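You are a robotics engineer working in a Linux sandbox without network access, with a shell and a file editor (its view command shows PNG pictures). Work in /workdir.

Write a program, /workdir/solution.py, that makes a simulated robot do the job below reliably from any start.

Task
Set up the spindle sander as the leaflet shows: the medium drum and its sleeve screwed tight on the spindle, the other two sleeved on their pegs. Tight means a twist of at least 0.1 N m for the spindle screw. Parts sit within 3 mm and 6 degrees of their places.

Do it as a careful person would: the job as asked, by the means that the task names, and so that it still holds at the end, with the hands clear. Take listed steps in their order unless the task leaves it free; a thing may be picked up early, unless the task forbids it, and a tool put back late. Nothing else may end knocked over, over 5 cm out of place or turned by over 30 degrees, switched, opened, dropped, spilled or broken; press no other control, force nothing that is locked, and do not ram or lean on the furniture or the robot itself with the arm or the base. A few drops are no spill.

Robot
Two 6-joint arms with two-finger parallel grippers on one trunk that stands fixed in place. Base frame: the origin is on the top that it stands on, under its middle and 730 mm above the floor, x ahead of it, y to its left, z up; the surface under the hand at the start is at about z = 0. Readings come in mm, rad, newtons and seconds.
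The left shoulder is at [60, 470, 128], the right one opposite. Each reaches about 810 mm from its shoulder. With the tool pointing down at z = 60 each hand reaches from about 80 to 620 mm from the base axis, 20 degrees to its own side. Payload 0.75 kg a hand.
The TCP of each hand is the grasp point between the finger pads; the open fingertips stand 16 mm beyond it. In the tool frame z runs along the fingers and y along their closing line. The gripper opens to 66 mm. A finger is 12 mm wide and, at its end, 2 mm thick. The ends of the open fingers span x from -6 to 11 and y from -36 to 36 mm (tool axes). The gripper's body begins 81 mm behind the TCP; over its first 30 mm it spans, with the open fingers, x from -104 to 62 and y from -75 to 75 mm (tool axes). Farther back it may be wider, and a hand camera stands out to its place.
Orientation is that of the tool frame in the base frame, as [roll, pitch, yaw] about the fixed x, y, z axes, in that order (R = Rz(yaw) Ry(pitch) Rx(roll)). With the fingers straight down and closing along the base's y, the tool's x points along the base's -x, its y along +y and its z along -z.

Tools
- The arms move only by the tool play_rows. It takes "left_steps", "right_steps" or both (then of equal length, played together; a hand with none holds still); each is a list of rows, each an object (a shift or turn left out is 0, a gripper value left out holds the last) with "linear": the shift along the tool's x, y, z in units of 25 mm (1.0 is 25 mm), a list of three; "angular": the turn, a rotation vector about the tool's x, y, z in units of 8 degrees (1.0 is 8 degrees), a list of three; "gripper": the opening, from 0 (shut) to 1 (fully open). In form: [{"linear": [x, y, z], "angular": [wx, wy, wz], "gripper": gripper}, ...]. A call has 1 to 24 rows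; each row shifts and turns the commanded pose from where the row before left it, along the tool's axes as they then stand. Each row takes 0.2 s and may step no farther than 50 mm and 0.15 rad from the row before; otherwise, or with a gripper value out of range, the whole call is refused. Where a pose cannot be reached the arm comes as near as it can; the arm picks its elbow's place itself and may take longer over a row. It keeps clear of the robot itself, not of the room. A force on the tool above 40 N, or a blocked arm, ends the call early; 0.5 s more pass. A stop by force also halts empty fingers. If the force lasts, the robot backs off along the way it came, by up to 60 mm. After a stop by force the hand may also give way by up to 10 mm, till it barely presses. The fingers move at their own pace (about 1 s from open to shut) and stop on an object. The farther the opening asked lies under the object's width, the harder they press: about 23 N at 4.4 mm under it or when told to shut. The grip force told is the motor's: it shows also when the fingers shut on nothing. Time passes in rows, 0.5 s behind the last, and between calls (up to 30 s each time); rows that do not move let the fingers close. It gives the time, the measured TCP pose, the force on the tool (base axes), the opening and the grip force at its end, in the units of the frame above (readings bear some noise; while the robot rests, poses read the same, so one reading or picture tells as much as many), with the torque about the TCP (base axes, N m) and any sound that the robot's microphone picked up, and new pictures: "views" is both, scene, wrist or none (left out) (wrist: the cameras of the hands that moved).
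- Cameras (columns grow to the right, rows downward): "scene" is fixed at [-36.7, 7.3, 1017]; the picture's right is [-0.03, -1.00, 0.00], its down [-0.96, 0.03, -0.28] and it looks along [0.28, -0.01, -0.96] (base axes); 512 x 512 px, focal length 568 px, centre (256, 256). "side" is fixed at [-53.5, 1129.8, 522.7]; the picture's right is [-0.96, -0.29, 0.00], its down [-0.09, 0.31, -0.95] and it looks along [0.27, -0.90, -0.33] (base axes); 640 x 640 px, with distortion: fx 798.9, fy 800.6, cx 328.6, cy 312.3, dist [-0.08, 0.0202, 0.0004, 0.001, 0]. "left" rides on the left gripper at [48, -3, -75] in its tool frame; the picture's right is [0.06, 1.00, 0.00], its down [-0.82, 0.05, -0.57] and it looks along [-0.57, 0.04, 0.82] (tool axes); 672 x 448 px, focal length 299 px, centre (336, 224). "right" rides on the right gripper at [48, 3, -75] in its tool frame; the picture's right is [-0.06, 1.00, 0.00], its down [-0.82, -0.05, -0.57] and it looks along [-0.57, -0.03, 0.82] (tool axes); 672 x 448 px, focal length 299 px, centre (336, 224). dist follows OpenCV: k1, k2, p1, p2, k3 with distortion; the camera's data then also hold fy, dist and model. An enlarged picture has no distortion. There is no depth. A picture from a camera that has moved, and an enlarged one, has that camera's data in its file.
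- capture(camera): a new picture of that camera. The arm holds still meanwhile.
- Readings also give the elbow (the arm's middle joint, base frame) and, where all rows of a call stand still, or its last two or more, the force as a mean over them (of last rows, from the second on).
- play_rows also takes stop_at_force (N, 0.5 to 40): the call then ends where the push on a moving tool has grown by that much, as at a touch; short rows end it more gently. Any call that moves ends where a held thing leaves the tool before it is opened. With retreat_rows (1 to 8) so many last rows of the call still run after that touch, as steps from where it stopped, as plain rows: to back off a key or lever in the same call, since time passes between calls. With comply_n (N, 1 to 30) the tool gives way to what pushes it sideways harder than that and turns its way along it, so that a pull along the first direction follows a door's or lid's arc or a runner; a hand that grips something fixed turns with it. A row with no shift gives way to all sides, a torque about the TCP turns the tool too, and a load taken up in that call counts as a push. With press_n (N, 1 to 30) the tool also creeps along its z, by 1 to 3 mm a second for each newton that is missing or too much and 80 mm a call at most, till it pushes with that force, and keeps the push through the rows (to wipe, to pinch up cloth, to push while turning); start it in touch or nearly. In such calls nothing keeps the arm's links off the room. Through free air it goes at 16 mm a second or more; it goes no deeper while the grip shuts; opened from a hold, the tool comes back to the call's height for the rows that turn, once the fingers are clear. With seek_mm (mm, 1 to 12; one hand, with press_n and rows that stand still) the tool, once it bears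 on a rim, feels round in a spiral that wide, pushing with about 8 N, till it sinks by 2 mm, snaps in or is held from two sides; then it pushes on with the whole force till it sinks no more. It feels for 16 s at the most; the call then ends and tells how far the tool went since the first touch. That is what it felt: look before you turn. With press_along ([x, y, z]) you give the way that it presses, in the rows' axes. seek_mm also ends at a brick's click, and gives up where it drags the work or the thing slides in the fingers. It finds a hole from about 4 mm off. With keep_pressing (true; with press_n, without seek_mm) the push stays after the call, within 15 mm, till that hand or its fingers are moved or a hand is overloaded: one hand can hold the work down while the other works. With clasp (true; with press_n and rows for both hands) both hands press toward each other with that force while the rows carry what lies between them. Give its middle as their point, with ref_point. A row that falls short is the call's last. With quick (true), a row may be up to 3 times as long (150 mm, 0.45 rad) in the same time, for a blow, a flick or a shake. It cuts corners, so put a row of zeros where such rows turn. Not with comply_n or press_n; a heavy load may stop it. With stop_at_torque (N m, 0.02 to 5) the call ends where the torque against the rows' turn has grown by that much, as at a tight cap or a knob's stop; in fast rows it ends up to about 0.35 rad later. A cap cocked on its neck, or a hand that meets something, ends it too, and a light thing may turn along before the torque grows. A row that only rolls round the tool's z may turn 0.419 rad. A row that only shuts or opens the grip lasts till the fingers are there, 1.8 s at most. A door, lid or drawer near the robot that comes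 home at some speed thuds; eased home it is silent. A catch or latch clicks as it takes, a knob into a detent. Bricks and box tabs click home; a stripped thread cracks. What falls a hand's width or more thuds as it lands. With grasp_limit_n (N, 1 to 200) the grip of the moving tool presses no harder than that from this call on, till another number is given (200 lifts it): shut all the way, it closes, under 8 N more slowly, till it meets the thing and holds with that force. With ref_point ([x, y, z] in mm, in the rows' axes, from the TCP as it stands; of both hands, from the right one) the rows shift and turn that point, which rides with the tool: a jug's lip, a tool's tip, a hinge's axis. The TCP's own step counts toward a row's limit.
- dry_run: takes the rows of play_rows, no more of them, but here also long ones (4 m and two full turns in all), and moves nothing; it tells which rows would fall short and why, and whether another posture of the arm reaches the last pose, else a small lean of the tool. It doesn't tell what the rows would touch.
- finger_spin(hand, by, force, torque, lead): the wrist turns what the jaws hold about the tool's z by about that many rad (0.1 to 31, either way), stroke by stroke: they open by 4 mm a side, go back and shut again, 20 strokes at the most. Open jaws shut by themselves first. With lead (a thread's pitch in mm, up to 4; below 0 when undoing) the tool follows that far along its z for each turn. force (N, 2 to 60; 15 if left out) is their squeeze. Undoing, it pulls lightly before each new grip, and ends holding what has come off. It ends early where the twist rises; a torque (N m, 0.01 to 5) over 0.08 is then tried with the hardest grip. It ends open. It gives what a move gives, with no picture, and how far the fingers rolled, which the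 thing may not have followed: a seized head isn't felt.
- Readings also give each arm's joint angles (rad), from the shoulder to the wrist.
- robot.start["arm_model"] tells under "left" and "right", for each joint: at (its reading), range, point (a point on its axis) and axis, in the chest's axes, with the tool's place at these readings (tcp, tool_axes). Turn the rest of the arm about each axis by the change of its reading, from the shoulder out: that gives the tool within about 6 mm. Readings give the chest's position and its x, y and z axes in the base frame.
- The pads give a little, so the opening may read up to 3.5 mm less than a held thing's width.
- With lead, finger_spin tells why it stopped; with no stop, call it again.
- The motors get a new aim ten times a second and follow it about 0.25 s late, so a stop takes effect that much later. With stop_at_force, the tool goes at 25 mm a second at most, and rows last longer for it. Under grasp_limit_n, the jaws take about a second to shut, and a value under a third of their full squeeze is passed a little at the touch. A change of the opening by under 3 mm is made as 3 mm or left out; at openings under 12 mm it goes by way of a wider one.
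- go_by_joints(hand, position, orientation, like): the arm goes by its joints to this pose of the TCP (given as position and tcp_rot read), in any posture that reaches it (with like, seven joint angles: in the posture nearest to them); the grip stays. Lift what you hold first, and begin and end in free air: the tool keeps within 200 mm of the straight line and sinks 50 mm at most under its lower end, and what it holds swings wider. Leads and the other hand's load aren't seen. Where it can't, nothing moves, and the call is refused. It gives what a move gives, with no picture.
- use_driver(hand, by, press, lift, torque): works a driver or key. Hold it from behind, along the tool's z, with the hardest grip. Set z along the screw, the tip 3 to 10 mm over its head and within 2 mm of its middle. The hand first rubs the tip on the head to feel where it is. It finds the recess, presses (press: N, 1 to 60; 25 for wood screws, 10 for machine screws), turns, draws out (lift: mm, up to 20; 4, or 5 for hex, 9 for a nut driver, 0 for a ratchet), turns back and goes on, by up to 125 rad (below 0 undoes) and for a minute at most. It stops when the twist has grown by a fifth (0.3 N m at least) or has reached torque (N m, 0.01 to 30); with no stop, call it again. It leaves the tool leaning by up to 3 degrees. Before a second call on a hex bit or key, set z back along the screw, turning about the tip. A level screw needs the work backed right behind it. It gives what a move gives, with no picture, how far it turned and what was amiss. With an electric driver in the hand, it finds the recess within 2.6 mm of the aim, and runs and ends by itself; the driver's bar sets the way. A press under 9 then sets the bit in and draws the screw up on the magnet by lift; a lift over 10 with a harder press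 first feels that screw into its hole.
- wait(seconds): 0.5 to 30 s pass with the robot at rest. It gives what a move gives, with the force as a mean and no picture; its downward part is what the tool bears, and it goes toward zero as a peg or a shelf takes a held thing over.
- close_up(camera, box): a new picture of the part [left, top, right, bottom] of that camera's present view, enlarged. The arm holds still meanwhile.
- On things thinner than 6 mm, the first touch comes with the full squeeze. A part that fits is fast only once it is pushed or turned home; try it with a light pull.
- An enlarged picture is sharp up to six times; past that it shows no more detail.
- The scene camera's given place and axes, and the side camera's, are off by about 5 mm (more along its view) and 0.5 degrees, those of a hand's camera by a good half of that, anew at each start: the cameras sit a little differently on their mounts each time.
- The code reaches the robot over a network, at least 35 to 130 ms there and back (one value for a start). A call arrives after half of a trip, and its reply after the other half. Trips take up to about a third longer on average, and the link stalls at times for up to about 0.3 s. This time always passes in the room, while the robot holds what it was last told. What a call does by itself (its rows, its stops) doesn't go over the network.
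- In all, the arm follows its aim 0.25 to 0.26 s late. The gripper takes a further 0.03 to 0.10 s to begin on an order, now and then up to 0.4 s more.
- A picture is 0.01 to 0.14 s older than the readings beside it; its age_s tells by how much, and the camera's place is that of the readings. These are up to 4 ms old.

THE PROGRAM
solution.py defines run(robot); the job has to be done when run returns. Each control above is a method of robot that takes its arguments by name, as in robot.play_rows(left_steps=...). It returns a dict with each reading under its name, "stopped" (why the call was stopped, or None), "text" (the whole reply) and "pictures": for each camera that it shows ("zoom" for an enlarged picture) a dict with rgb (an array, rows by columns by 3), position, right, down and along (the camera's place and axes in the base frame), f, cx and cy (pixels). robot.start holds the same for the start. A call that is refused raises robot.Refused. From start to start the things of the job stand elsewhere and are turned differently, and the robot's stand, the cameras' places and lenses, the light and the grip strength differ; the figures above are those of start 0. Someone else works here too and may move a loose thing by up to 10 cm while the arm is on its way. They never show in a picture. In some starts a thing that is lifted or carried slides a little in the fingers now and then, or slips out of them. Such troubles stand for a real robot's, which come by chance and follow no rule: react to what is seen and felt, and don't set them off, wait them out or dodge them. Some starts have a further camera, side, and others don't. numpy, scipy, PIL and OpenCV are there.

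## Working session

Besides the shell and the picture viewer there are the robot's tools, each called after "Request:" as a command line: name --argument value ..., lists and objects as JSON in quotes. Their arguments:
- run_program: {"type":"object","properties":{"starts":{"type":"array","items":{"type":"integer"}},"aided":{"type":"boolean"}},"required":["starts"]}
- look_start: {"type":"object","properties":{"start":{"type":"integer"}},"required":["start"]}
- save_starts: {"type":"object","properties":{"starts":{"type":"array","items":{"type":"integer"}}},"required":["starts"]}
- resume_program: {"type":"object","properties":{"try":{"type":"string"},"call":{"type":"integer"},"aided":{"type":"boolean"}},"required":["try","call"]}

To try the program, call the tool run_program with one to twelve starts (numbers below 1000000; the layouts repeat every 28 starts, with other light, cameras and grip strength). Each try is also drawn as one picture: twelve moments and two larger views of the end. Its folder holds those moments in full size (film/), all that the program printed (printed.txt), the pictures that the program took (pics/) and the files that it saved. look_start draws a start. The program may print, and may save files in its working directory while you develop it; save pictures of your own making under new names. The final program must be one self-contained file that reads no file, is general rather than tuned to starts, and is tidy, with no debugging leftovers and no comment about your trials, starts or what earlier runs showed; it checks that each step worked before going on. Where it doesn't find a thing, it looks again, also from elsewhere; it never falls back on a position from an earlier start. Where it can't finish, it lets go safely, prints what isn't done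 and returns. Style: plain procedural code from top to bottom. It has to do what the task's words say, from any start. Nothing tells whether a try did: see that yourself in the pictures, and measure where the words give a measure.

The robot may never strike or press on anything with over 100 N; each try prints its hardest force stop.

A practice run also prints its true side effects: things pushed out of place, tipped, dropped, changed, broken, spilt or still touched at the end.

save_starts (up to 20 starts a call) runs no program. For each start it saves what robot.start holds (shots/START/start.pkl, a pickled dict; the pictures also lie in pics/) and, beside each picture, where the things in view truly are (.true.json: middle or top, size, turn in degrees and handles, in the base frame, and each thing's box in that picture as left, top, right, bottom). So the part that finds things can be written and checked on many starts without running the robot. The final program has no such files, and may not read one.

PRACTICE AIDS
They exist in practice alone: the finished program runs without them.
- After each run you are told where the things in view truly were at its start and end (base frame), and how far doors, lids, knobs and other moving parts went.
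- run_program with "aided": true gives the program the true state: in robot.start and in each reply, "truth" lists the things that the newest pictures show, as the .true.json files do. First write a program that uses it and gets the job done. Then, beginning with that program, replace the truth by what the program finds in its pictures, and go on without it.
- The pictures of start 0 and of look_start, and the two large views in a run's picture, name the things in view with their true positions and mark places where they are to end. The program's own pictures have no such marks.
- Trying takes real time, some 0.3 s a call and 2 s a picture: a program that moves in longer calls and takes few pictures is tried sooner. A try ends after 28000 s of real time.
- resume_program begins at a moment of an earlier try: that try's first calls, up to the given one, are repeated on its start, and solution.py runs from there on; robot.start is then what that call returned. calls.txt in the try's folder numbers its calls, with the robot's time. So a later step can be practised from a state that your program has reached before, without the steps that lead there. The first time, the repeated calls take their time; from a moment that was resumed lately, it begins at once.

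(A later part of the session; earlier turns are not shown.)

Request:
run_program --starts '[227,228,229,230,231,232,234,235,236,237,238,239]'

```text
start 227: the program ran to its end; ended at 924 s after 545 calls; force stops 0; side effects: none; picture: runs/057_start227/film.png
truly, at the start (base frame, mm): spindle sander middle [227.0, 38.0, 82.0], turned -105.0 degrees; bottom washer middle [393.0, 162.0, 23.0], turned -92.0 degrees; medium rubber drum middle [484.0, 331.0, 47.0], turned -163.0 degrees; medium sanding sleeve middle [463.0, -9.0, 47.0], turned -157.0 degrees; small rubber drum middle [370.0, -353.0, 47.0], turned -63.0 degrees; small sanding sleeve middle [337.0, -158.0, 47.0], turned 133.0 degrees; large rubber drum middle [442.0, -134.0, 47.0], turned 59.0 degrees; large sanding sleeve middle [470.0, -237.0, 47.0], turned -157.0 degrees; throat ring middle [391.0, 247.0, 26.0], turned -92.0 degrees; clamp disc middle [231.0, -207.0, 17.0], turned -158.0 degrees; spindle screw middle [472.0, -77.0, 16.0], turned 20.0 degrees; spindle sander board middle [351.0, -26.0, 12.0], turned -92.0 degrees; electric cross screwdriver middle [436.0, -370.0, 171.0], turned -92.0 degrees; way bar (green end pushed in: it drives in; red: o middle [431.0, -370.0, 120.0], slid to 5.0 (shut -5.0, open 5.0); electric cross screwdriver shaft middle [437.0, -370.0, 67.0], turned to -0.0 degrees (shut 0.0, open 360.0); tool block middle [437.0, -370.0, 47.0], turned -92.0 degrees
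truly, at the end (base frame, mm): spindle sander middle [227.0, 38.0, 82.0], turned -105.0 degrees; bottom washer middle [240.0, 85.0, 76.0], turned -18.0 degrees; medium rubber drum middle [239.0, 85.0, 114.0], turned 157.0 degrees; medium sanding sleeve middle [240.0, 85.0, 113.0], turned -168.0 degrees; small rubber drum middle [162.0, -37.0, 63.0], turned 93.0 degrees; small sanding sleeve middle [162.0, -37.0, 63.0], turned 83.0 degrees; large rubber drum middle [236.0, -56.0, 63.0], turned 67.0 degrees; large sanding sleeve middle [236.0, -57.0, 63.0], turned -140.0 degrees; throat ring middle [239.0, 84.0, 78.0], turned -105.0 degrees; clamp disc middle [239.0, 85.0, 153.0], turned -4.0 degrees; spindle screw middle [240.0, 84.0, 149.0], turned -173.0 degrees; electric cross screwdriver middle [435.0, -369.0, 171.0], turned -92.0 degrees; way bar (green end pushed in: it drives in; red: o middle [429.0, -369.0, 121.0], slid to 5.0 (shut -5.0, open 5.0); electric cross screwdriver shaft middle [433.0, -370.0, 67.0], turned to -2383.1 degrees (shut 0.0, open 360.0); tool block middle [433.0, -370.0, 47.0], turned -92.0 degrees
truly, parts that move: way bar (green end pushed in: it drives in; red: o slides from -5 (shut) to 5 (open) mm: 5 at the start, 5 to 5 on the way, 5 at the end; electric cross screwdriver shaft turns from 0 (shut) to 360 (open) degrees: -0 at the start, -2383.1 to -0 on the way, -2383.1 at the end
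The sander is set up.

start 228: the program ran to its end; ended at 823 s after 480 calls; force stops 0; side effects: none; picture: runs/057_start228/film.png
truly, at the start (base frame, mm): spindle sander middle [248.0, -7.0, 80.0], turned 10.0 degrees; bottom washer middle [398.0, 193.0, 23.0], turned -90.0 degrees; medium rubber drum middle [265.0, 207.0, 47.0], turned -83.0 degrees; medium sanding sleeve middle [506.0, 361.0, 47.0], turned 67.0 degrees; small rubber drum middle [457.0, 113.0, 47.0], turned -137.0 degrees; small sanding sleeve middle [281.0, -271.0, 47.0], turned -147.0 degrees; large rubber drum middle [485.0, 10.0, 47.0], turned 7.0 degrees; large sanding sleeve middle [413.0, -218.0, 47.0], turned -144.0 degrees; throat ring middle [394.0, 278.0, 26.0], turned -90.0 degrees; clamp disc middle [224.0, -224.0, 17.0], turned -21.0 degrees; spindle screw middle [506.0, 218.0, 16.0], turned 3.0 degrees; electric cross screwdriver middle [459.0, -337.0, 171.0], turned -90.0 degrees; way bar (green end pushed in: it drives in; red: o middle [455.0, -337.0, 120.0], slid to 5.0 (shut -5.0, open 5.0); electric cross screwdriver shaft middle [460.0, -337.0, 67.0], turned to -0.0 degrees (shut 0.0, open 360.0); tool block middle [460.0, -337.0, 47.0], turned -90.0 degrees; spindle sander board middle [362.0, 3.0, 12.0], turned -90.0 degrees
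truly, at the end (base frame, mm): spindle sander middle [248.0, -7.0, 80.0], turned 10.0 degrees; bottom washer middle [201.0, -15.0, 73.0], turned -124.0 degrees; medium rubber drum middle [201.0, -15.0, 111.0], turned -109.0 degrees; medium sanding sleeve middle [201.0, -15.0, 110.0], turned 11.0 degrees; small rubber drum middle [345.0, -35.0, 63.0], turned -177.0 degrees; small sanding sleeve middle [345.0, -36.0, 63.0], turned 108.0 degrees; large rubber drum middle [332.0, 40.0, 63.0], turned -105.0 degrees; large sanding sleeve middle [331.0, 39.0, 62.0], turned 26.0 degrees; throat ring middle [202.0, -15.0, 75.0], turned -140.0 degrees; clamp disc middle [199.0, -15.0, 150.0], turned 108.0 degrees; spindle screw middle [200.0, -15.0, 146.0], turned -9.0 degrees; electric cross screwdriver middle [459.0, -337.0, 171.0], turned -91.0 degrees; way bar (green end pushed in: it drives in; red: o middle [453.0, -337.0, 121.0], slid to 5.0 (shut -5.0, open 5.0); electric cross screwdriver shaft middle [458.0, -337.0, 67.0], turned to -2406.8 degrees (shut 0.0, open 360.0); tool block middle [457.0, -338.0, 47.0], turned -90.0 degrees
truly, parts that move: way bar (green end pushed in: it drives in; red: o slides from -5 (shut) to 5 (open) mm: 5 at the start, 5 to 5 on the way, 5 at the end; electric cross screwdriver shaft turns from 0 (shut) to 360 (open) degrees: -0 at the start, -2406.9 to -0 on the way, -2406.8 at the end
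The sander is set up.

start 229: the program ran to its end; ended at 1006 s after 567 calls; force stops 0; side effects: none; picture: runs/057_start229/film.png
truly, at the start (base frame, mm): spindle sander middle [296.0, -50.0, 82.0], turned -90.0 degrees; bottom washer middle [370.0, 143.0, 23.0], turned -90.0 degrees; medium rubber drum middle [448.0, 207.0, 47.0], turned 113.0 degrees; medium sanding sleeve middle [433.0, 43.0, 47.0], turned 38.0 degrees; small rubber drum middle [131.0, -75.0, 13.0], turned -89.0 degrees; small sanding sleeve middle [206.0, -228.0, 47.0], turned -10.0 degrees; large rubber drum middle [470.0, -140.0, 47.0], turned -156.0 degrees; large sanding sleeve middle [331.0, -300.0, 47.0], turned 9.0 degrees; throat ring middle [364.0, 228.0, 26.0], turned -90.0 degrees; clamp disc middle [469.0, -257.0, 17.0], turned 78.0 degrees; spindle screw middle [234.0, 138.0, 16.0], turned -113.0 degrees; spindle sander board middle [336.0, -47.0, 12.0], turned -90.0 degrees; electric cross screwdriver middle [437.0, -386.0, 171.0], turned -90.0 degrees; way bar (green end pushed in: it drives in; red: o middle [433.0, -386.0, 120.0], slid to 5.0 (shut -5.0, open 5.0); spindle sander leaflet middle [625.0, -168.0, 133.0], turned -87.0 degrees; electric cross screwdriver shaft middle [438.0, -386.0, 67.0], turned to -0.0 degrees (shut 0.0, open 360.0)
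truly, at the end (base frame, mm): spindle sander middle [296.0, -50.0, 82.0], turned -90.0 degrees; bottom washer middle [296.0, -2.0, 76.0], turned 134.0 degrees; medium rubber drum middle [296.0, -2.0, 114.0], turned 94.0 degrees; medium sanding sleeve middle [296.0, -2.0, 113.0], turned -9.0 degrees; small rubber drum middle [252.0, -140.0, 63.0], turned -22.0 degrees; small sanding sleeve middle [251.0, -140.0, 63.0], turned -52.0 degrees; large rubber drum middle [329.0, -140.0, 63.0], turned -131.0 degrees; large sanding sleeve middle [329.0, -140.0, 63.0], turned 43.0 degrees; throat ring middle [296.0, -2.0, 78.0], turned 104.0 degrees; clamp disc middle [296.0, -2.0, 153.0], turned -128.0 degrees; spindle screw middle [296.0, -2.0, 149.0], turned -113.0 degrees; electric cross screwdriver middle [433.0, -385.0, 171.0], turned -90.0 degrees; way bar (green end pushed in: it drives in; red: o middle [428.0, -386.0, 120.0], slid to 5.0 (shut -5.0, open 5.0); electric cross screwdriver shaft middle [434.0, -386.0, 67.0], turned to -2477.8 degrees (shut 0.0, open 360.0); tool block middle [434.0, -387.0, 47.0], turned -90.0 degrees
truly, parts that move: way bar (green end pushed in: it drives in; red: o slides from -5 (shut) to 5 (open) mm: 5 at the start, 5 to 5 on the way, 5 at the end; electric cross screwdriver shaft turns from 0 (shut) to 360 (open) degrees: -0 at the start, -2477.8 to -0 on the way, -2477.8 at the end
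The washer slipped out of the fingers.
The sander is set up.

start 230: the program ran to its end; ended at 946 s after 529 calls; force stops 0; side effects: none; picture: runs/057_start230/film.png
truly, at the start (base frame, mm): spindle sander middle [184.0, 66.0, 82.0], turned 70.0 degrees; bottom washer middle [360.0, 187.0, 23.0], turned -90.0 degrees; medium rubber drum middle [431.0, 150.0, 47.0], turned 28.0 degrees; medium sanding sleeve middle [440.0, 45.0, 47.0], turned -3.0 degrees; small rubber drum middle [228.0, -177.0, 47.0], turned -3.0 degrees; small sanding sleeve middle [299.0, -268.0, 47.0], turned 28.0 degrees; large rubber drum middle [427.0, -87.0, 47.0], turned -121.0 degrees; large sanding sleeve middle [338.0, -339.0, 47.0], turned 167.0 degrees; throat ring middle [354.0, 272.0, 26.0], turned -90.0 degrees; clamp disc middle [179.0, -244.0, 17.0], turned -26.0 degrees; spindle screw middle [455.0, 364.0, 16.0], turned 61.0 degrees; spindle sander board middle [327.0, -3.0, 12.0], turned -90.0 degrees; electric cross screwdriver middle [430.0, -343.0, 171.0], turned -90.0 degrees; spindle sander leaflet middle [617.0, 47.0, 133.0], turned -92.0 degrees; way bar (green end pushed in: it drives in; red: o middle [425.0, -343.0, 121.0], slid to 5.0 (shut -5.0, open 5.0); electric cross screwdriver shaft middle [430.0, -342.0, 67.0], turned to -0.0 degrees (shut 0.0, open 360.0)
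truly, at the end (base frame, mm): spindle sander middle [184.0, 66.0, 82.0], turned 70.0 degrees; bottom washer middle [169.0, 22.0, 75.0], turned -95.0 degrees; medium rubber drum middle [164.0, 22.0, 112.0], turned 57.0 degrees; medium sanding sleeve middle [165.0, 22.0, 111.0], turned 28.0 degrees; small rubber drum middle [260.0, 135.0, 72.0], turned -80.0 degrees; small sanding sleeve middle [260.0, 135.0, 71.0], turned -149.0 degrees; large rubber drum middle [188.0, 162.0, 64.0], turned 24.0 degrees; large sanding sleeve middle [188.0, 163.0, 64.0], turned -82.0 degrees; throat ring middle [168.0, 22.0, 76.0], turned -89.0 degrees; clamp disc middle [160.0, 22.0, 151.0], turned -29.0 degrees; spindle screw middle [161.0, 21.0, 147.0], turned -104.0 degrees; electric cross screwdriver middle [425.0, -341.0, 171.0], turned -90.0 degrees; way bar (green end pushed in: it drives in; red: o middle [420.0, -342.0, 121.0], slid to 5.0 (shut -5.0, open 5.0); electric cross screwdriver shaft middle [424.0, -343.0, 67.0], turned to -2400.0 degrees (shut 0.0, open 360.0); tool block middle [424.0, -343.0, 47.0], turned -89.0 degrees
truly, parts that move: way bar (green end pushed in: it drives in; red: o slides from -5 (shut) to 5 (open) mm: 5 at the start, 5 to 5 on the way, 5 at the end; electric cross screwdriver shaft turns from 0 (shut) to 360 (open) degrees: -0 at the start, -2400 to 0.8 on the way, -2400 at the end
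The sander is set up.

start 231: the program ran to its end; ended at 876 s after 513 calls; force stops 0; side effects: none; picture: runs/057_start231/film.png
truly, at the start (base frame, mm): spindle sander middle [291.0, 53.0, 82.0], turned -90.0 degrees; bottom washer middle [366.0, 245.0, 23.0], turned -90.0 degrees; medium rubber drum middle [479.0, 388.0, 47.0], turned -174.0 degrees; medium sanding sleeve middle [453.0, 98.0, 47.0], turned 73.0 degrees; small rubber drum middle [180.0, 86.0, 47.0], turned 88.0 degrees; small sanding sleeve middle [354.0, -286.0, 47.0], turned -91.0 degrees; large rubber drum middle [447.0, -21.0, 47.0], turned -172.0 degrees; large sanding sleeve middle [279.0, -182.0, 47.0], turned -34.0 degrees; throat ring middle [361.0, 330.0, 26.0], turned -90.0 degrees; clamp disc middle [459.0, -92.0, 17.0], turned 140.0 degrees; spindle screw middle [429.0, 150.0, 16.0], turned 49.0 degrees; electric cross screwdriver middle [430.0, -284.0, 171.0], turned -90.0 degrees; way bar (green end pushed in: it drives in; red: o middle [426.0, -284.0, 120.0], slid to 5.0 (shut -5.0, open 5.0); electric cross screwdriver shaft middle [431.0, -285.0, 67.0], turned to -0.0 degrees (shut 0.0, open 360.0); tool block middle [431.0, -285.0, 47.0], turned -90.0 degrees; spindle sander board middle [331.0, 55.0, 12.0], turned -90.0 degrees
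truly, at the end (base frame, mm): spindle sander middle [291.0, 53.0, 82.0], turned -90.0 degrees; bottom washer middle [291.0, 100.0, 76.0], turned -60.0 degrees; medium rubber drum middle [291.0, 101.0, 114.0], turned 147.0 degrees; medium sanding sleeve middle [291.0, 101.0, 113.0], turned 110.0 degrees; small rubber drum middle [246.0, -36.0, 63.0], turned 20.0 degrees; small sanding sleeve middle [246.0, -36.0, 63.0], turned -51.0 degrees; large rubber drum middle [323.0, -38.0, 63.0], turned -124.0 degrees; large sanding sleeve middle [323.0, -38.0, 63.0], turned -30.0 degrees; throat ring middle [291.0, 100.0, 78.0], turned -81.0 degrees; clamp disc middle [291.0, 101.0, 153.0], turned 177.0 degrees; spindle screw middle [291.0, 100.0, 149.0], turned -95.0 degrees; electric cross screwdriver middle [429.0, -283.0, 171.0], turned -91.0 degrees; way bar (green end pushed in: it drives in; red: o middle [424.0, -284.0, 121.0], slid to 5.0 (shut -5.0, open 5.0); electric cross screwdriver shaft middle [428.0, -285.0, 67.0], turned to -2548.1 degrees (shut 0.0, open 360.0); tool block middle [428.0, -285.0, 47.0], turned -90.0 degrees
truly, parts that move: way bar (green end pushed in: it drives in; red: o slides from -5 (shut) to 5 (open) mm: 5 at the start, 5 to 5 on the way, 5 at the end; electric cross screwdriver shaft turns from 0 (shut) to 360 (open) degrees: -0 at the start, -2548.2 to -0 on the way, -2548.1 at the end
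The sander is set up.

start 232: the program ran to its end; ended at 817 s after 494 calls; force stops 0; side effects: none; picture: runs/057_start232/film.png
truly, at the start (base frame, mm): spindle sander middle [343.0, -47.0, 82.0], turned -89.0 degrees; bottom washer middle [414.0, 146.0, 23.0], turned -89.0 degrees; medium rubber drum middle [315.0, 231.0, 47.0], turned 139.0 degrees; medium sanding sleeve middle [498.0, 34.0, 47.0], turned -132.0 degrees; small rubber drum middle [301.0, -339.0, 47.0], turned 46.0 degrees; small sanding sleeve middle [175.0, -201.0, 15.0], turned 91.0 degrees; large rubber drum middle [467.0, -218.0, 47.0], turned 177.0 degrees; large sanding sleeve middle [386.0, -371.0, 47.0], turned -161.0 degrees; throat ring middle [408.0, 231.0, 26.0], turned -89.0 degrees; clamp disc middle [440.0, -299.0, 17.0], turned -172.0 degrees; spindle screw middle [534.0, -38.0, 16.0], turned 4.0 degrees; spindle sander board middle [383.0, -44.0, 12.0], turned -89.0 degrees; electric cross screwdriver middle [487.0, -382.0, 171.0], turned -89.0 degrees; way bar (green end pushed in: it drives in; red: o middle [482.0, -382.0, 120.0], slid to 5.0 (shut -5.0, open 5.0); electric cross screwdriver shaft middle [488.0, -382.0, 67.0], turned to -0.0 degrees (shut 0.0, open 360.0); tool block middle [488.0, -383.0, 47.0], turned -89.0 degrees
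truly, at the end (base frame, mm): spindle sander middle [343.0, -47.0, 82.0], turned -89.0 degrees; bottom washer middle [342.0, 0.0, 76.0], turned -66.0 degrees; medium rubber drum middle [342.0, 0.0, 114.0], turned 93.0 degrees; medium sanding sleeve middle [342.0, 0.0, 113.0], turned -133.0 degrees; small rubber drum middle [300.0, -138.0, 63.0], turned 84.0 degrees; small sanding sleeve middle [299.0, -138.0, 63.0], turned -38.0 degrees; large rubber drum middle [376.0, -136.0, 63.0], turned -144.0 degrees; large sanding sleeve middle [376.0, -136.0, 63.0], turned 111.0 degrees; throat ring middle [342.0, 0.0, 78.0], turned -102.0 degrees; clamp disc middle [342.0, 1.0, 153.0], turned -66.0 degrees; spindle screw middle [342.0, 0.0, 149.0], turned -85.0 degrees; electric cross screwdriver middle [485.0, -380.0, 171.0], turned -90.0 degrees; way bar (green end pushed in: it drives in; red: o middle [480.0, -381.0, 121.0], slid to 5.0 (shut -5.0, open 5.0); electric cross screwdriver shaft middle [485.0, -383.0, 67.0], turned to -2359.0 degrees (shut 0.0, open 360.0); tool block middle [484.0, -383.0, 47.0], turned -89.0 degrees
truly, parts that move: way bar (green end pushed in: it drives in; red: o slides from -5 (shut) to 5 (open) mm: 5 at the start, 5 to 5 on the way, 5 at the end; electric cross screwdriver shaft turns from 0 (shut) to 360 (open) degrees: -0 at the start, -2359.2 to -0 on the way, -2359 at the end
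The sander is set up.

start 234: the program ran to its end; ended at 923 s after 530 calls; force stops 0; side effects: none; picture: runs/057_start234/film.png
truly, at the start (base frame, mm): spindle sander middle [229.0, 40.0, 79.0], turned -157.0 degrees; bottom washer middle [423.0, 175.0, 23.0], turned -90.0 degrees; medium rubber drum middle [466.0, -78.0, 47.0], turned -115.0 degrees; medium sanding sleeve middle [462.0, 360.0, 47.0], turned -15.0 degrees; small rubber drum middle [532.0, -69.0, 47.0], turned 43.0 degrees; small sanding sleeve middle [405.0, -310.0, 47.0], turned -170.0 degrees; large rubber drum middle [487.0, 97.0, 47.0], turned -83.0 degrees; large sanding sleeve middle [407.0, -237.0, 47.0], turned -122.0 degrees; throat ring middle [418.0, 260.0, 26.0], turned -90.0 degrees; clamp disc middle [225.0, -141.0, 15.0], turned -168.0 degrees; spindle screw middle [363.0, 304.0, 16.0], turned 156.0 degrees; spindle sander board middle [388.0, -15.0, 12.0], turned -90.0 degrees; electric cross screwdriver middle [487.0, -354.0, 171.0], turned -90.0 degrees; way bar (green end pushed in: it drives in; red: o middle [482.0, -354.0, 120.0], slid to 5.0 (shut -5.0, open 5.0); spindle sander leaflet middle [677.0, 9.0, 133.0], turned -88.0 degrees; electric cross screwdriver shaft middle [488.0, -355.0, 67.0], turned to -0.0 degrees (shut 0.0, open 360.0)
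truly, at the end (base frame, mm): spindle sander middle [228.0, 40.0, 79.0], turned -157.0 degrees; bottom washer middle [272.0, 59.0, 75.0], turned -105.0 degrees; medium rubber drum middle [271.0, 59.0, 113.0], turned -77.0 degrees; medium sanding sleeve middle [271.0, 59.0, 112.0], turned -69.0 degrees; small rubber drum middle [130.0, 46.0, 56.0], turned 161.0 degrees; small sanding sleeve middle [130.0, 46.0, 55.0], turned 0.0 degrees; large rubber drum middle [159.0, -25.0, 57.0], turned -53.0 degrees; large sanding sleeve middle [159.0, -24.0, 57.0], turned 167.0 degrees; throat ring middle [271.0, 58.0, 77.0], turned -123.0 degrees; clamp disc middle [269.0, 58.0, 152.0], turned 105.0 degrees; spindle screw middle [269.0, 58.0, 148.0], turned -133.0 degrees; electric cross screwdriver middle [483.0, -357.0, 171.0], turned -92.0 degrees; way bar (green end pushed in: it drives in; red: o middle [479.0, -356.0, 120.0], slid to 5.0 (shut -5.0, open 5.0); electric cross screwdriver shaft middle [484.0, -355.0, 67.0], turned to -2413.8 degrees (shut 0.0, open 360.0); tool block middle [485.0, -355.0, 47.0], turned -90.0 degrees
truly, parts that move: way bar (green end pushed in: it drives in; red: o slides from -5 (shut) to 5 (open) mm: 5 at the start, 5 to 5 on the way, 5 at the end; electric cross screwdriver shaft turns from 0 (shut) to 360 (open) degrees: -0 at the start, -2413.8 to 0.7 on the way, -2413.8 at the end
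The sander is set up.

start 235: the program ran to its end; ended at 940 s after 538 calls; force stops 0; side effects: none; picture: runs/057_start235/film.png
truly, at the start (base frame, mm): spindle sander middle [220.0, -119.0, 80.0], turned 21.0 degrees; bottom washer middle [350.0, 100.0, 23.0], turned -88.0 degrees; medium rubber drum middle [422.0, 264.0, 47.0], turned 47.0 degrees; medium sanding sleeve middle [434.0, -64.0, 47.0], turned 140.0 degrees; small rubber drum middle [281.0, -339.0, 47.0], turned 151.0 degrees; small sanding sleeve middle [170.0, -298.0, 47.0], turned 115.0 degrees; large rubber drum middle [430.0, -325.0, 47.0], turned -102.0 degrees; large sanding sleeve middle [346.0, -324.0, 47.0], turned 106.0 degrees; throat ring middle [342.0, 185.0, 26.0], turned -88.0 degrees; clamp disc middle [271.0, -398.0, 17.0], turned -81.0 degrees; spindle screw middle [298.0, 125.0, 16.0], turned -161.0 degrees; spindle sander board middle [322.0, -91.0, 12.0], turned -88.0 degrees; electric cross screwdriver middle [432.0, -427.0, 171.0], turned -88.0 degrees; way bar (green end pushed in: it drives in; red: o middle [428.0, -427.0, 120.0], slid to 5.0 (shut -5.0, open 5.0); electric cross screwdriver shaft middle [433.0, -427.0, 67.0], turned to -0.0 degrees (shut 0.0, open 360.0); tool block middle [434.0, -427.0, 47.0], turned -88.0 degrees
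truly, at the end (base frame, mm): spindle sander middle [220.0, -119.0, 80.0], turned 21.0 degrees; bottom washer middle [175.0, -135.0, 74.0], turned -56.0 degrees; medium rubber drum middle [174.0, -136.0, 111.0], turned 78.0 degrees; medium sanding sleeve middle [175.0, -137.0, 111.0], turned -170.0 degrees; small rubber drum middle [320.0, -130.0, 63.0], turned 72.0 degrees; small sanding sleeve middle [321.0, -129.0, 63.0], turned 43.0 degrees; large rubber drum middle [292.0, -57.0, 63.0], turned 38.0 degrees; large sanding sleeve middle [292.0, -58.0, 62.0], turned 172.0 degrees; throat ring middle [175.0, -136.0, 75.0], turned -7.0 degrees; clamp disc middle [174.0, -135.0, 150.0], turned -74.0 degrees; spindle screw middle [174.0, -136.0, 147.0], turned -130.0 degrees; electric cross screwdriver middle [432.0, -427.0, 171.0], turned -91.0 degrees; way bar (green end pushed in: it drives in; red: o middle [426.0, -427.0, 121.0], slid to 5.0 (shut -5.0, open 5.0); electric cross screwdriver shaft middle [430.0, -427.0, 67.0], turned to -2513.8 degrees (shut 0.0, open 360.0); tool block middle [430.0, -427.0, 47.0], turned -88.0 degrees
truly, parts that move: way bar (green end pushed in: it drives in; red: o slides from -5 (shut) to 5 (open) mm: 5 at the start, 5 to 5 on the way, 5 at the end; electric cross screwdriver shaft turns from 0 (shut) to 360 (open) degrees: -0 at the start, -2513.8 to 0.8 on the way, -2513.8 at the end
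The sander is set up.

start 236: the program ran to its end; ended at 922 s after 555 calls; force stops 0; side effects: none; picture: runs/057_start236/film.png
truly, at the start (base frame, mm): spindle sander middle [326.0, -31.0, 82.0], turned -90.0 degrees; bottom washer middle [402.0, 161.0, 23.0], turned -90.0 degrees; medium rubber drum middle [266.0, 170.0, 47.0], turned -112.0 degrees; medium sanding sleeve middle [476.0, 39.0, 47.0], turned 59.0 degrees; small rubber drum middle [397.0, -267.0, 47.0], turned -148.0 degrees; small sanding sleeve middle [307.0, -241.0, 47.0], turned 144.0 degrees; large rubber drum middle [253.0, -308.0, 47.0], turned -95.0 degrees; large sanding sleeve middle [483.0, -188.0, 47.0], turned -97.0 degrees; throat ring middle [398.0, 246.0, 26.0], turned -90.0 degrees; clamp disc middle [326.0, -333.0, 17.0], turned -66.0 degrees; spindle screw middle [340.0, 288.0, 16.0], turned -168.0 degrees; spindle sander board middle [366.0, -29.0, 12.0], turned -90.0 degrees; electric cross screwdriver middle [463.0, -369.0, 171.0], turned -90.0 degrees; way bar (green end pushed in: it drives in; red: o middle [458.0, -369.0, 120.0], slid to 5.0 (shut -5.0, open 5.0); electric cross screwdriver shaft middle [463.0, -370.0, 67.0], turned to -0.0 degrees (shut 0.0, open 360.0); tool block middle [464.0, -370.0, 47.0], turned -90.0 degrees
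truly, at the end (base frame, mm): spindle sander middle [326.0, -31.0, 82.0], turned -90.0 degrees; bottom washer middle [327.0, 17.0, 76.0], turned 157.0 degrees; medium rubber drum middle [327.0, 17.0, 114.0], turned -105.0 degrees; medium sanding sleeve middle [327.0, 17.0, 113.0], turned 45.0 degrees; small rubber drum middle [281.0, -121.0, 63.0], turned 171.0 degrees; small sanding sleeve middle [281.0, -121.0, 63.0], turned 118.0 degrees; large rubber drum middle [358.0, -122.0, 63.0], turned -55.0 degrees; large sanding sleeve middle [358.0, -122.0, 63.0], turned -81.0 degrees; throat ring middle [326.0, 16.0, 78.0], turned 105.0 degrees; clamp disc middle [327.0, 17.0, 153.0], turned -142.0 degrees; spindle screw middle [326.0, 16.0, 149.0], turned -130.0 degrees; electric cross screwdriver middle [463.0, -373.0, 171.0], turned -93.0 degrees; way bar (green end pushed in: it drives in; red: o middle [457.0, -371.0, 121.0], slid to 5.0 (shut -5.0, open 5.0); electric cross screwdriver shaft middle [461.0, -370.0, 67.0], turned to -2402.2 degrees (shut 0.0, open 360.0); tool block middle [461.0, -370.0, 47.0], turned -90.0 degrees
truly, parts that move: way bar (green end pushed in: it drives in; red: o slides from -5 (shut) to 5 (open) mm: 5 at the start, 5 to 5 on the way, 5 at the end; electric cross screwdriver shaft turns from 0 (shut) to 360 (open) degrees: -0 at the start, -2402.2 to 1.2 on the way, -2402.2 at the end
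The sander is set up.

start 237: the program ran to its end; ended at 910 s after 561 calls; force stops 0; side effects: none; picture: runs/057_start237/film.png
truly, at the start (base frame, mm): spindle sander middle [216.0, -83.0, 80.0], turned 95.0 degrees; bottom washer middle [409.0, 149.0, 23.0], turned -94.0 degrees; medium rubber drum middle [530.0, 281.0, 47.0], turned -88.0 degrees; medium sanding sleeve middle [467.0, 77.0, 47.0], turned -137.0 degrees; small rubber drum middle [503.0, -1.0, 47.0], turned -168.0 degrees; small sanding sleeve middle [218.0, -285.0, 47.0], turned 50.0 degrees; large rubber drum middle [439.0, -139.0, 47.0], turned 11.0 degrees; large sanding sleeve middle [317.0, -341.0, 47.0], turned -2.0 degrees; throat ring middle [409.0, 234.0, 26.0], turned -94.0 degrees; clamp disc middle [360.0, -268.0, 17.0], turned -138.0 degrees; spindle screw middle [406.0, -53.0, 16.0], turned -135.0 degrees; spindle sander board middle [362.0, -39.0, 12.0], turned -94.0 degrees; electric cross screwdriver middle [439.0, -384.0, 171.0], turned -94.0 degrees; way bar (green end pushed in: it drives in; red: o middle [434.0, -384.0, 120.0], slid to 5.0 (shut -5.0, open 5.0); electric cross screwdriver shaft middle [440.0, -384.0, 67.0], turned to -0.0 degrees (shut 0.0, open 360.0); tool block middle [440.0, -384.0, 47.0], turned -94.0 degrees
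truly, at the end (base frame, mm): spindle sander middle [215.0, -83.0, 80.0], turned 95.0 degrees; bottom washer middle [220.0, -131.0, 75.0], turned -91.0 degrees; medium rubber drum middle [218.0, -131.0, 112.0], turned -102.0 degrees; medium sanding sleeve middle [218.0, -131.0, 112.0], turned -146.0 degrees; small rubber drum middle [253.0, 10.0, 63.0], turned 108.0 degrees; small sanding sleeve middle [253.0, 11.0, 63.0], turned -19.0 degrees; large rubber drum middle [177.0, 3.0, 60.0], turned 49.0 degrees; large sanding sleeve middle [177.0, 4.0, 60.0], turned -24.0 degrees; throat ring middle [220.0, -131.0, 76.0], turned 86.0 degrees; clamp disc middle [217.0, -131.0, 151.0], turned 30.0 degrees; spindle screw middle [217.0, -131.0, 148.0], turned -99.0 degrees; electric cross screwdriver middle [439.0, -383.0, 171.0], turned -93.0 degrees; way bar (green end pushed in: it drives in; red: o middle [433.0, -384.0, 121.0], slid to 5.0 (shut -5.0, open 5.0); electric cross screwdriver shaft middle [437.0, -384.0, 67.0], turned to -2392.6 degrees (shut 0.0, open 360.0); tool block middle [437.0, -385.0, 47.0], turned -94.0 degrees
truly, parts that move: way bar (green end pushed in: it drives in; red: o slides from -5 (shut) to 5 (open) mm: 5 at the start, 5 to 5 on the way, 5 at the end; electric cross screwdriver shaft turns from 0 (shut) to 360 (open) degrees: -0 at the start, -2392.6 to 0.2 on the way, -2392.6 at the end
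The sander is set up.

start 238: the program ran to its end; ended at 889 s after 527 calls; force stops 0; side effects: none; picture: runs/057_start238/film.png
truly, at the start (base frame, mm): spindle sander middle [343.0, -83.0, 82.0], turned -90.0 degrees; bottom washer middle [420.0, 109.0, 23.0], turned -90.0 degrees; medium rubber drum middle [520.0, -66.0, 47.0], turned -16.0 degrees; medium sanding sleeve middle [504.0, 286.0, 47.0], turned 52.0 degrees; small rubber drum middle [348.0, -266.0, 47.0], turned -114.0 degrees; small sanding sleeve middle [265.0, -267.0, 47.0], turned -155.0 degrees; large rubber drum middle [304.0, -338.0, 47.0], turned 9.0 degrees; large sanding sleeve middle [450.0, -299.0, 47.0], turned 36.0 degrees; throat ring middle [415.0, 194.0, 26.0], turned -90.0 degrees; clamp disc middle [218.0, -149.0, 14.0], turned -115.0 degrees; spindle screw middle [333.0, 141.0, 16.0], turned -89.0 degrees; electric cross screwdriver middle [480.0, -422.0, 171.0], turned -90.0 degrees; way bar (green end pushed in: it drives in; red: o middle [475.0, -422.0, 120.0], slid to 5.0 (shut -5.0, open 5.0); electric cross screwdriver shaft middle [480.0, -422.0, 67.0], turned to -0.0 degrees (shut 0.0, open 360.0); tool block middle [481.0, -422.0, 47.0], turned -90.0 degrees; spindle sander board middle [383.0, -81.0, 12.0], turned -90.0 degrees
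truly, at the end (base frame, mm): spindle sander middle [343.0, -83.0, 82.0], turned -90.0 degrees; bottom washer middle [344.0, -36.0, 76.0], turned -55.0 degrees; medium rubber drum middle [344.0, -36.0, 114.0], turned -44.0 degrees; medium sanding sleeve middle [345.0, -36.0, 113.0], turned 40.0 degrees; small rubber drum middle [298.0, -172.0, 63.0], turned -42.0 degrees; small sanding sleeve middle [298.0, -171.0, 63.0], turned 175.0 degrees; large rubber drum middle [375.0, -174.0, 63.0], turned -1.0 degrees; large sanding sleeve middle [375.0, -174.0, 63.0], turned 28.0 degrees; throat ring middle [344.0, -36.0, 78.0], turned -64.0 degrees; clamp disc middle [344.0, -36.0, 153.0], turned 109.0 degrees; spindle screw middle [344.0, -36.0, 149.0], turned -77.0 degrees; electric cross screwdriver middle [479.0, -419.0, 171.0], turned -91.0 degrees; way bar (green end pushed in: it drives in; red: o middle [474.0, -420.0, 120.0], slid to 5.0 (shut -5.0, open 5.0); electric cross screwdriver shaft middle [479.0, -422.0, 67.0], turned to -2512.5 degrees (shut 0.0, open 360.0); tool block middle [479.0, -422.0, 47.0], turned -90.0 degrees
truly, parts that move: way bar (green end pushed in: it drives in; red: o slides from -5 (shut) to 5 (open) mm: 5 at the start, 5 to 5 on the way, 5 at the end; electric cross screwdriver shaft turns from 0 (shut) to 360 (open) degrees: -0 at the start, -2512.5 to 0.2 on the way, -2512.5 at the end
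The sander is set up.

start 239: the program ran to its end; ended at 925 s after 537 calls; force stops 0; side effects: none; picture: runs/057_start239/film.png
truly, at the start (base frame, mm): spindle sander middle [183.0, 51.0, 80.0], turned -90.0 degrees; bottom washer middle [350.0, 193.0, 23.0], turned -90.0 degrees; medium rubber drum middle [410.0, 63.0, 47.0], turned 123.0 degrees; medium sanding sleeve middle [212.0, 239.0, 47.0], turned -85.0 degrees; small rubber drum middle [316.0, -79.0, 47.0], turned 114.0 degrees; small sanding sleeve middle [190.0, -256.0, 47.0], turned 121.0 degrees; large rubber drum middle [405.0, -200.0, 47.0], turned 82.0 degrees; large sanding sleeve middle [264.0, -259.0, 47.0], turned -40.0 degrees; throat ring middle [344.0, 278.0, 26.0], turned -90.0 degrees; clamp disc middle [208.0, -163.0, 17.0], turned 48.0 degrees; spindle screw middle [305.0, 348.0, 16.0], turned 18.0 degrees; spindle sander board middle [316.0, 2.0, 12.0], turned -90.0 degrees; electric cross screwdriver middle [417.0, -337.0, 171.0], turned -90.0 degrees; way bar (green end pushed in: it drives in; red: o middle [412.0, -337.0, 120.0], slid to 5.0 (shut -5.0, open 5.0); spindle sander leaflet middle [606.0, -146.0, 133.0], turned -91.0 degrees; electric cross screwdriver shaft middle [418.0, -337.0, 67.0], turned to -0.1 degrees (shut 0.0, open 360.0)
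truly, at the end (base frame, mm): spindle sander middle [182.0, 51.0, 80.0], turned -90.0 degrees; bottom washer middle [183.0, 99.0, 74.0], turned -122.0 degrees; medium rubber drum middle [181.0, 99.0, 112.0], turned 145.0 degrees; medium sanding sleeve middle [181.0, 99.0, 111.0], turned -47.0 degrees; small rubber drum middle [138.0, -38.0, 59.0], turned 92.0 degrees; small sanding sleeve middle [138.0, -38.0, 59.0], turned 84.0 degrees; large rubber drum middle [215.0, -38.0, 62.0], turned 119.0 degrees; large sanding sleeve middle [215.0, -39.0, 62.0], turned -1.0 degrees; throat ring middle [183.0, 99.0, 76.0], turned -80.0 degrees; clamp disc middle [179.0, 98.0, 151.0], turned -138.0 degrees; spindle screw middle [179.0, 99.0, 148.0], turned -111.0 degrees; electric cross screwdriver middle [417.0, -336.0, 171.0], turned -92.0 degrees; way bar (green end pushed in: it drives in; red: o middle [411.0, -336.0, 121.0], slid to 5.0 (shut -5.0, open 5.0); electric cross screwdriver shaft middle [414.0, -337.0, 67.0], turned to -2396.0 degrees (shut 0.0, open 360.0); tool block middle [414.0, -337.0, 47.0], turned -90.0 degrees
truly, parts that move: way bar (green end pushed in: it drives in; red: o slides from -5 (shut) to 5 (open) mm: 5 at the start, 5 to 5 on the way, 5 at the end; electric cross screwdriver shaft turns from 0 (shut) to 360 (open) degrees: -0.1 at the start, -2396 to 0.1 on the way, -2396 at the end
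The sander is set up.
```

View /workdir/runs/057_start229/film.png

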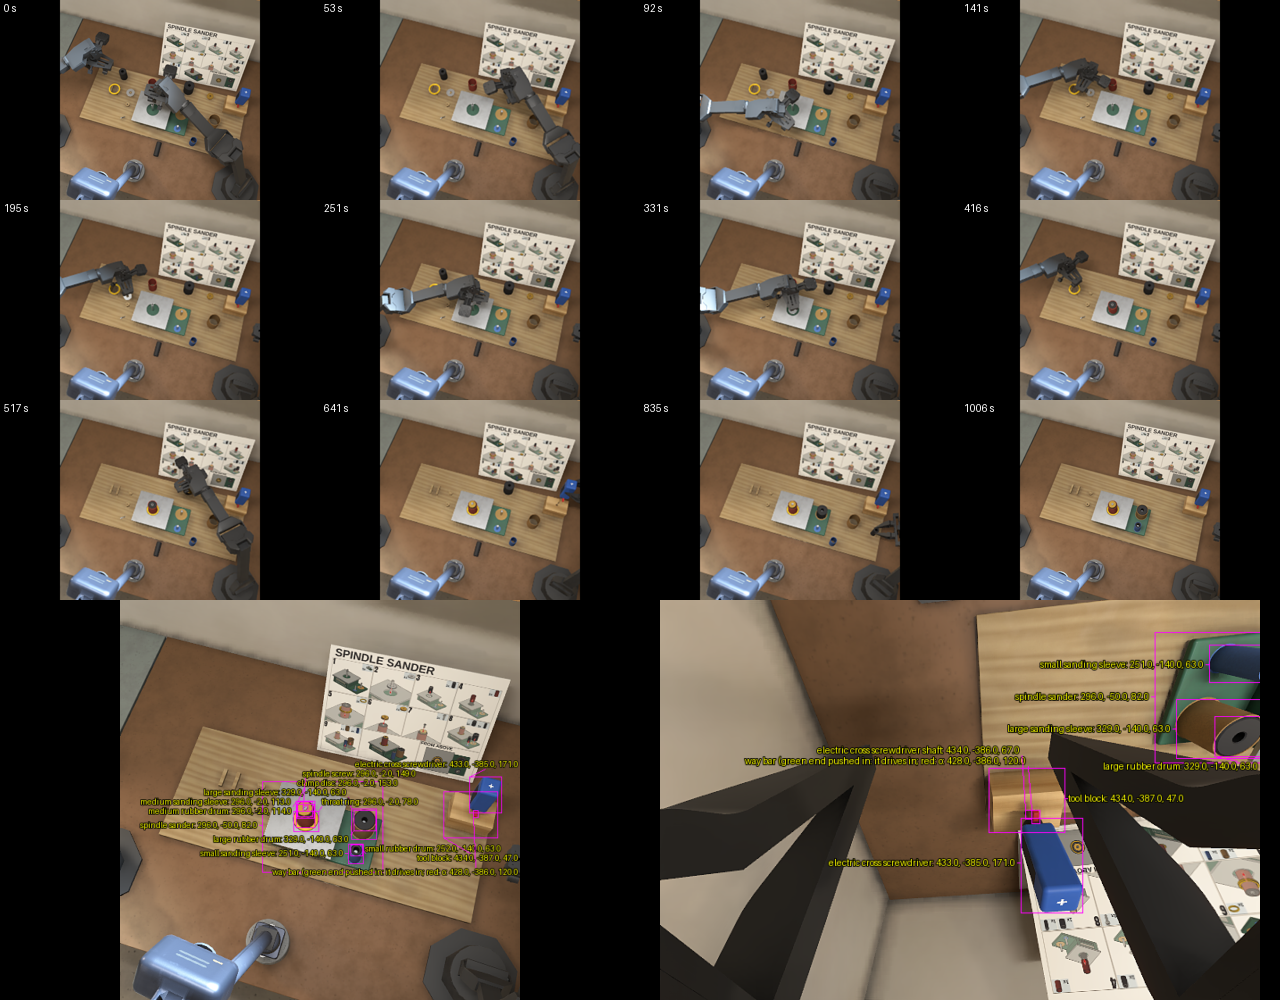

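```bash
cd /workdir && cp solution.py final_057.py; ls runs/057_start229 runs/057_start229/film; for s in 227 228 229 230 231 232 234 235 236 237 238 239; do echo -n "$s: "; cat runs/057_start$s/printed.txt | tr '\n' '|'; echo; done; tail -30 runs/057_start229/calls.txt | cut -c1-220
```

```text
runs/057_start229:
calls.txt
film
film.png
pics
printed.txt
solution.py

runs/057_start229/film:
00_0s.png
01_53s.png
02_92s.png
03_141s.png
04_195s.png
05_251s.png
06_331s.png
07_416s.png
08_517s.png
09_641s.png
10_835s.png
11_1006s.png
227: The sander is set up.|
228: The sander is set up.|
229: The washer slipped out of the fingers.|The sander is set up.|
230: The sander is set up.|
231: The sander is set up.|
232: The sander is set up.|
234: The sander is set up.|
235: The sander is set up.|
236: The sander is set up.|
237: The sander is set up.|
238: The sander is set up.|
239: The sander is set up.|
538 962.0 s play_rows
539 962.2 s close_up
540 964.5 s play_rows
541 964.6 s close_up
542 966.8 s play_rows
543 967.6 s play_rows
544 969.8 s play_rows
545 972.9 s play_rows
546 973.0 s close_up
547 977.1 s play_rows
548 979.3 s play_rows
549 979.4 s close_up
550 981.8 s play_rows
551 981.9 s close_up
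552 984.2 s play_rows
553 984.4 s close_up
554 986.7 s play_rows
555 986.8 s close_up
556 988.0 s play_rows
557 988.8 s play_rows
558 988.9 s close_up
559 993.1 s play_rows
560 994.0 s play_rows
561 994.8 s play_rows
562 995.6 s play_rows
563 997.7 s play_rows
564 999.5 s play_rows
565 999.6 s close_up
566 999.9 s close_up
567 1005.6 s play_rows
```

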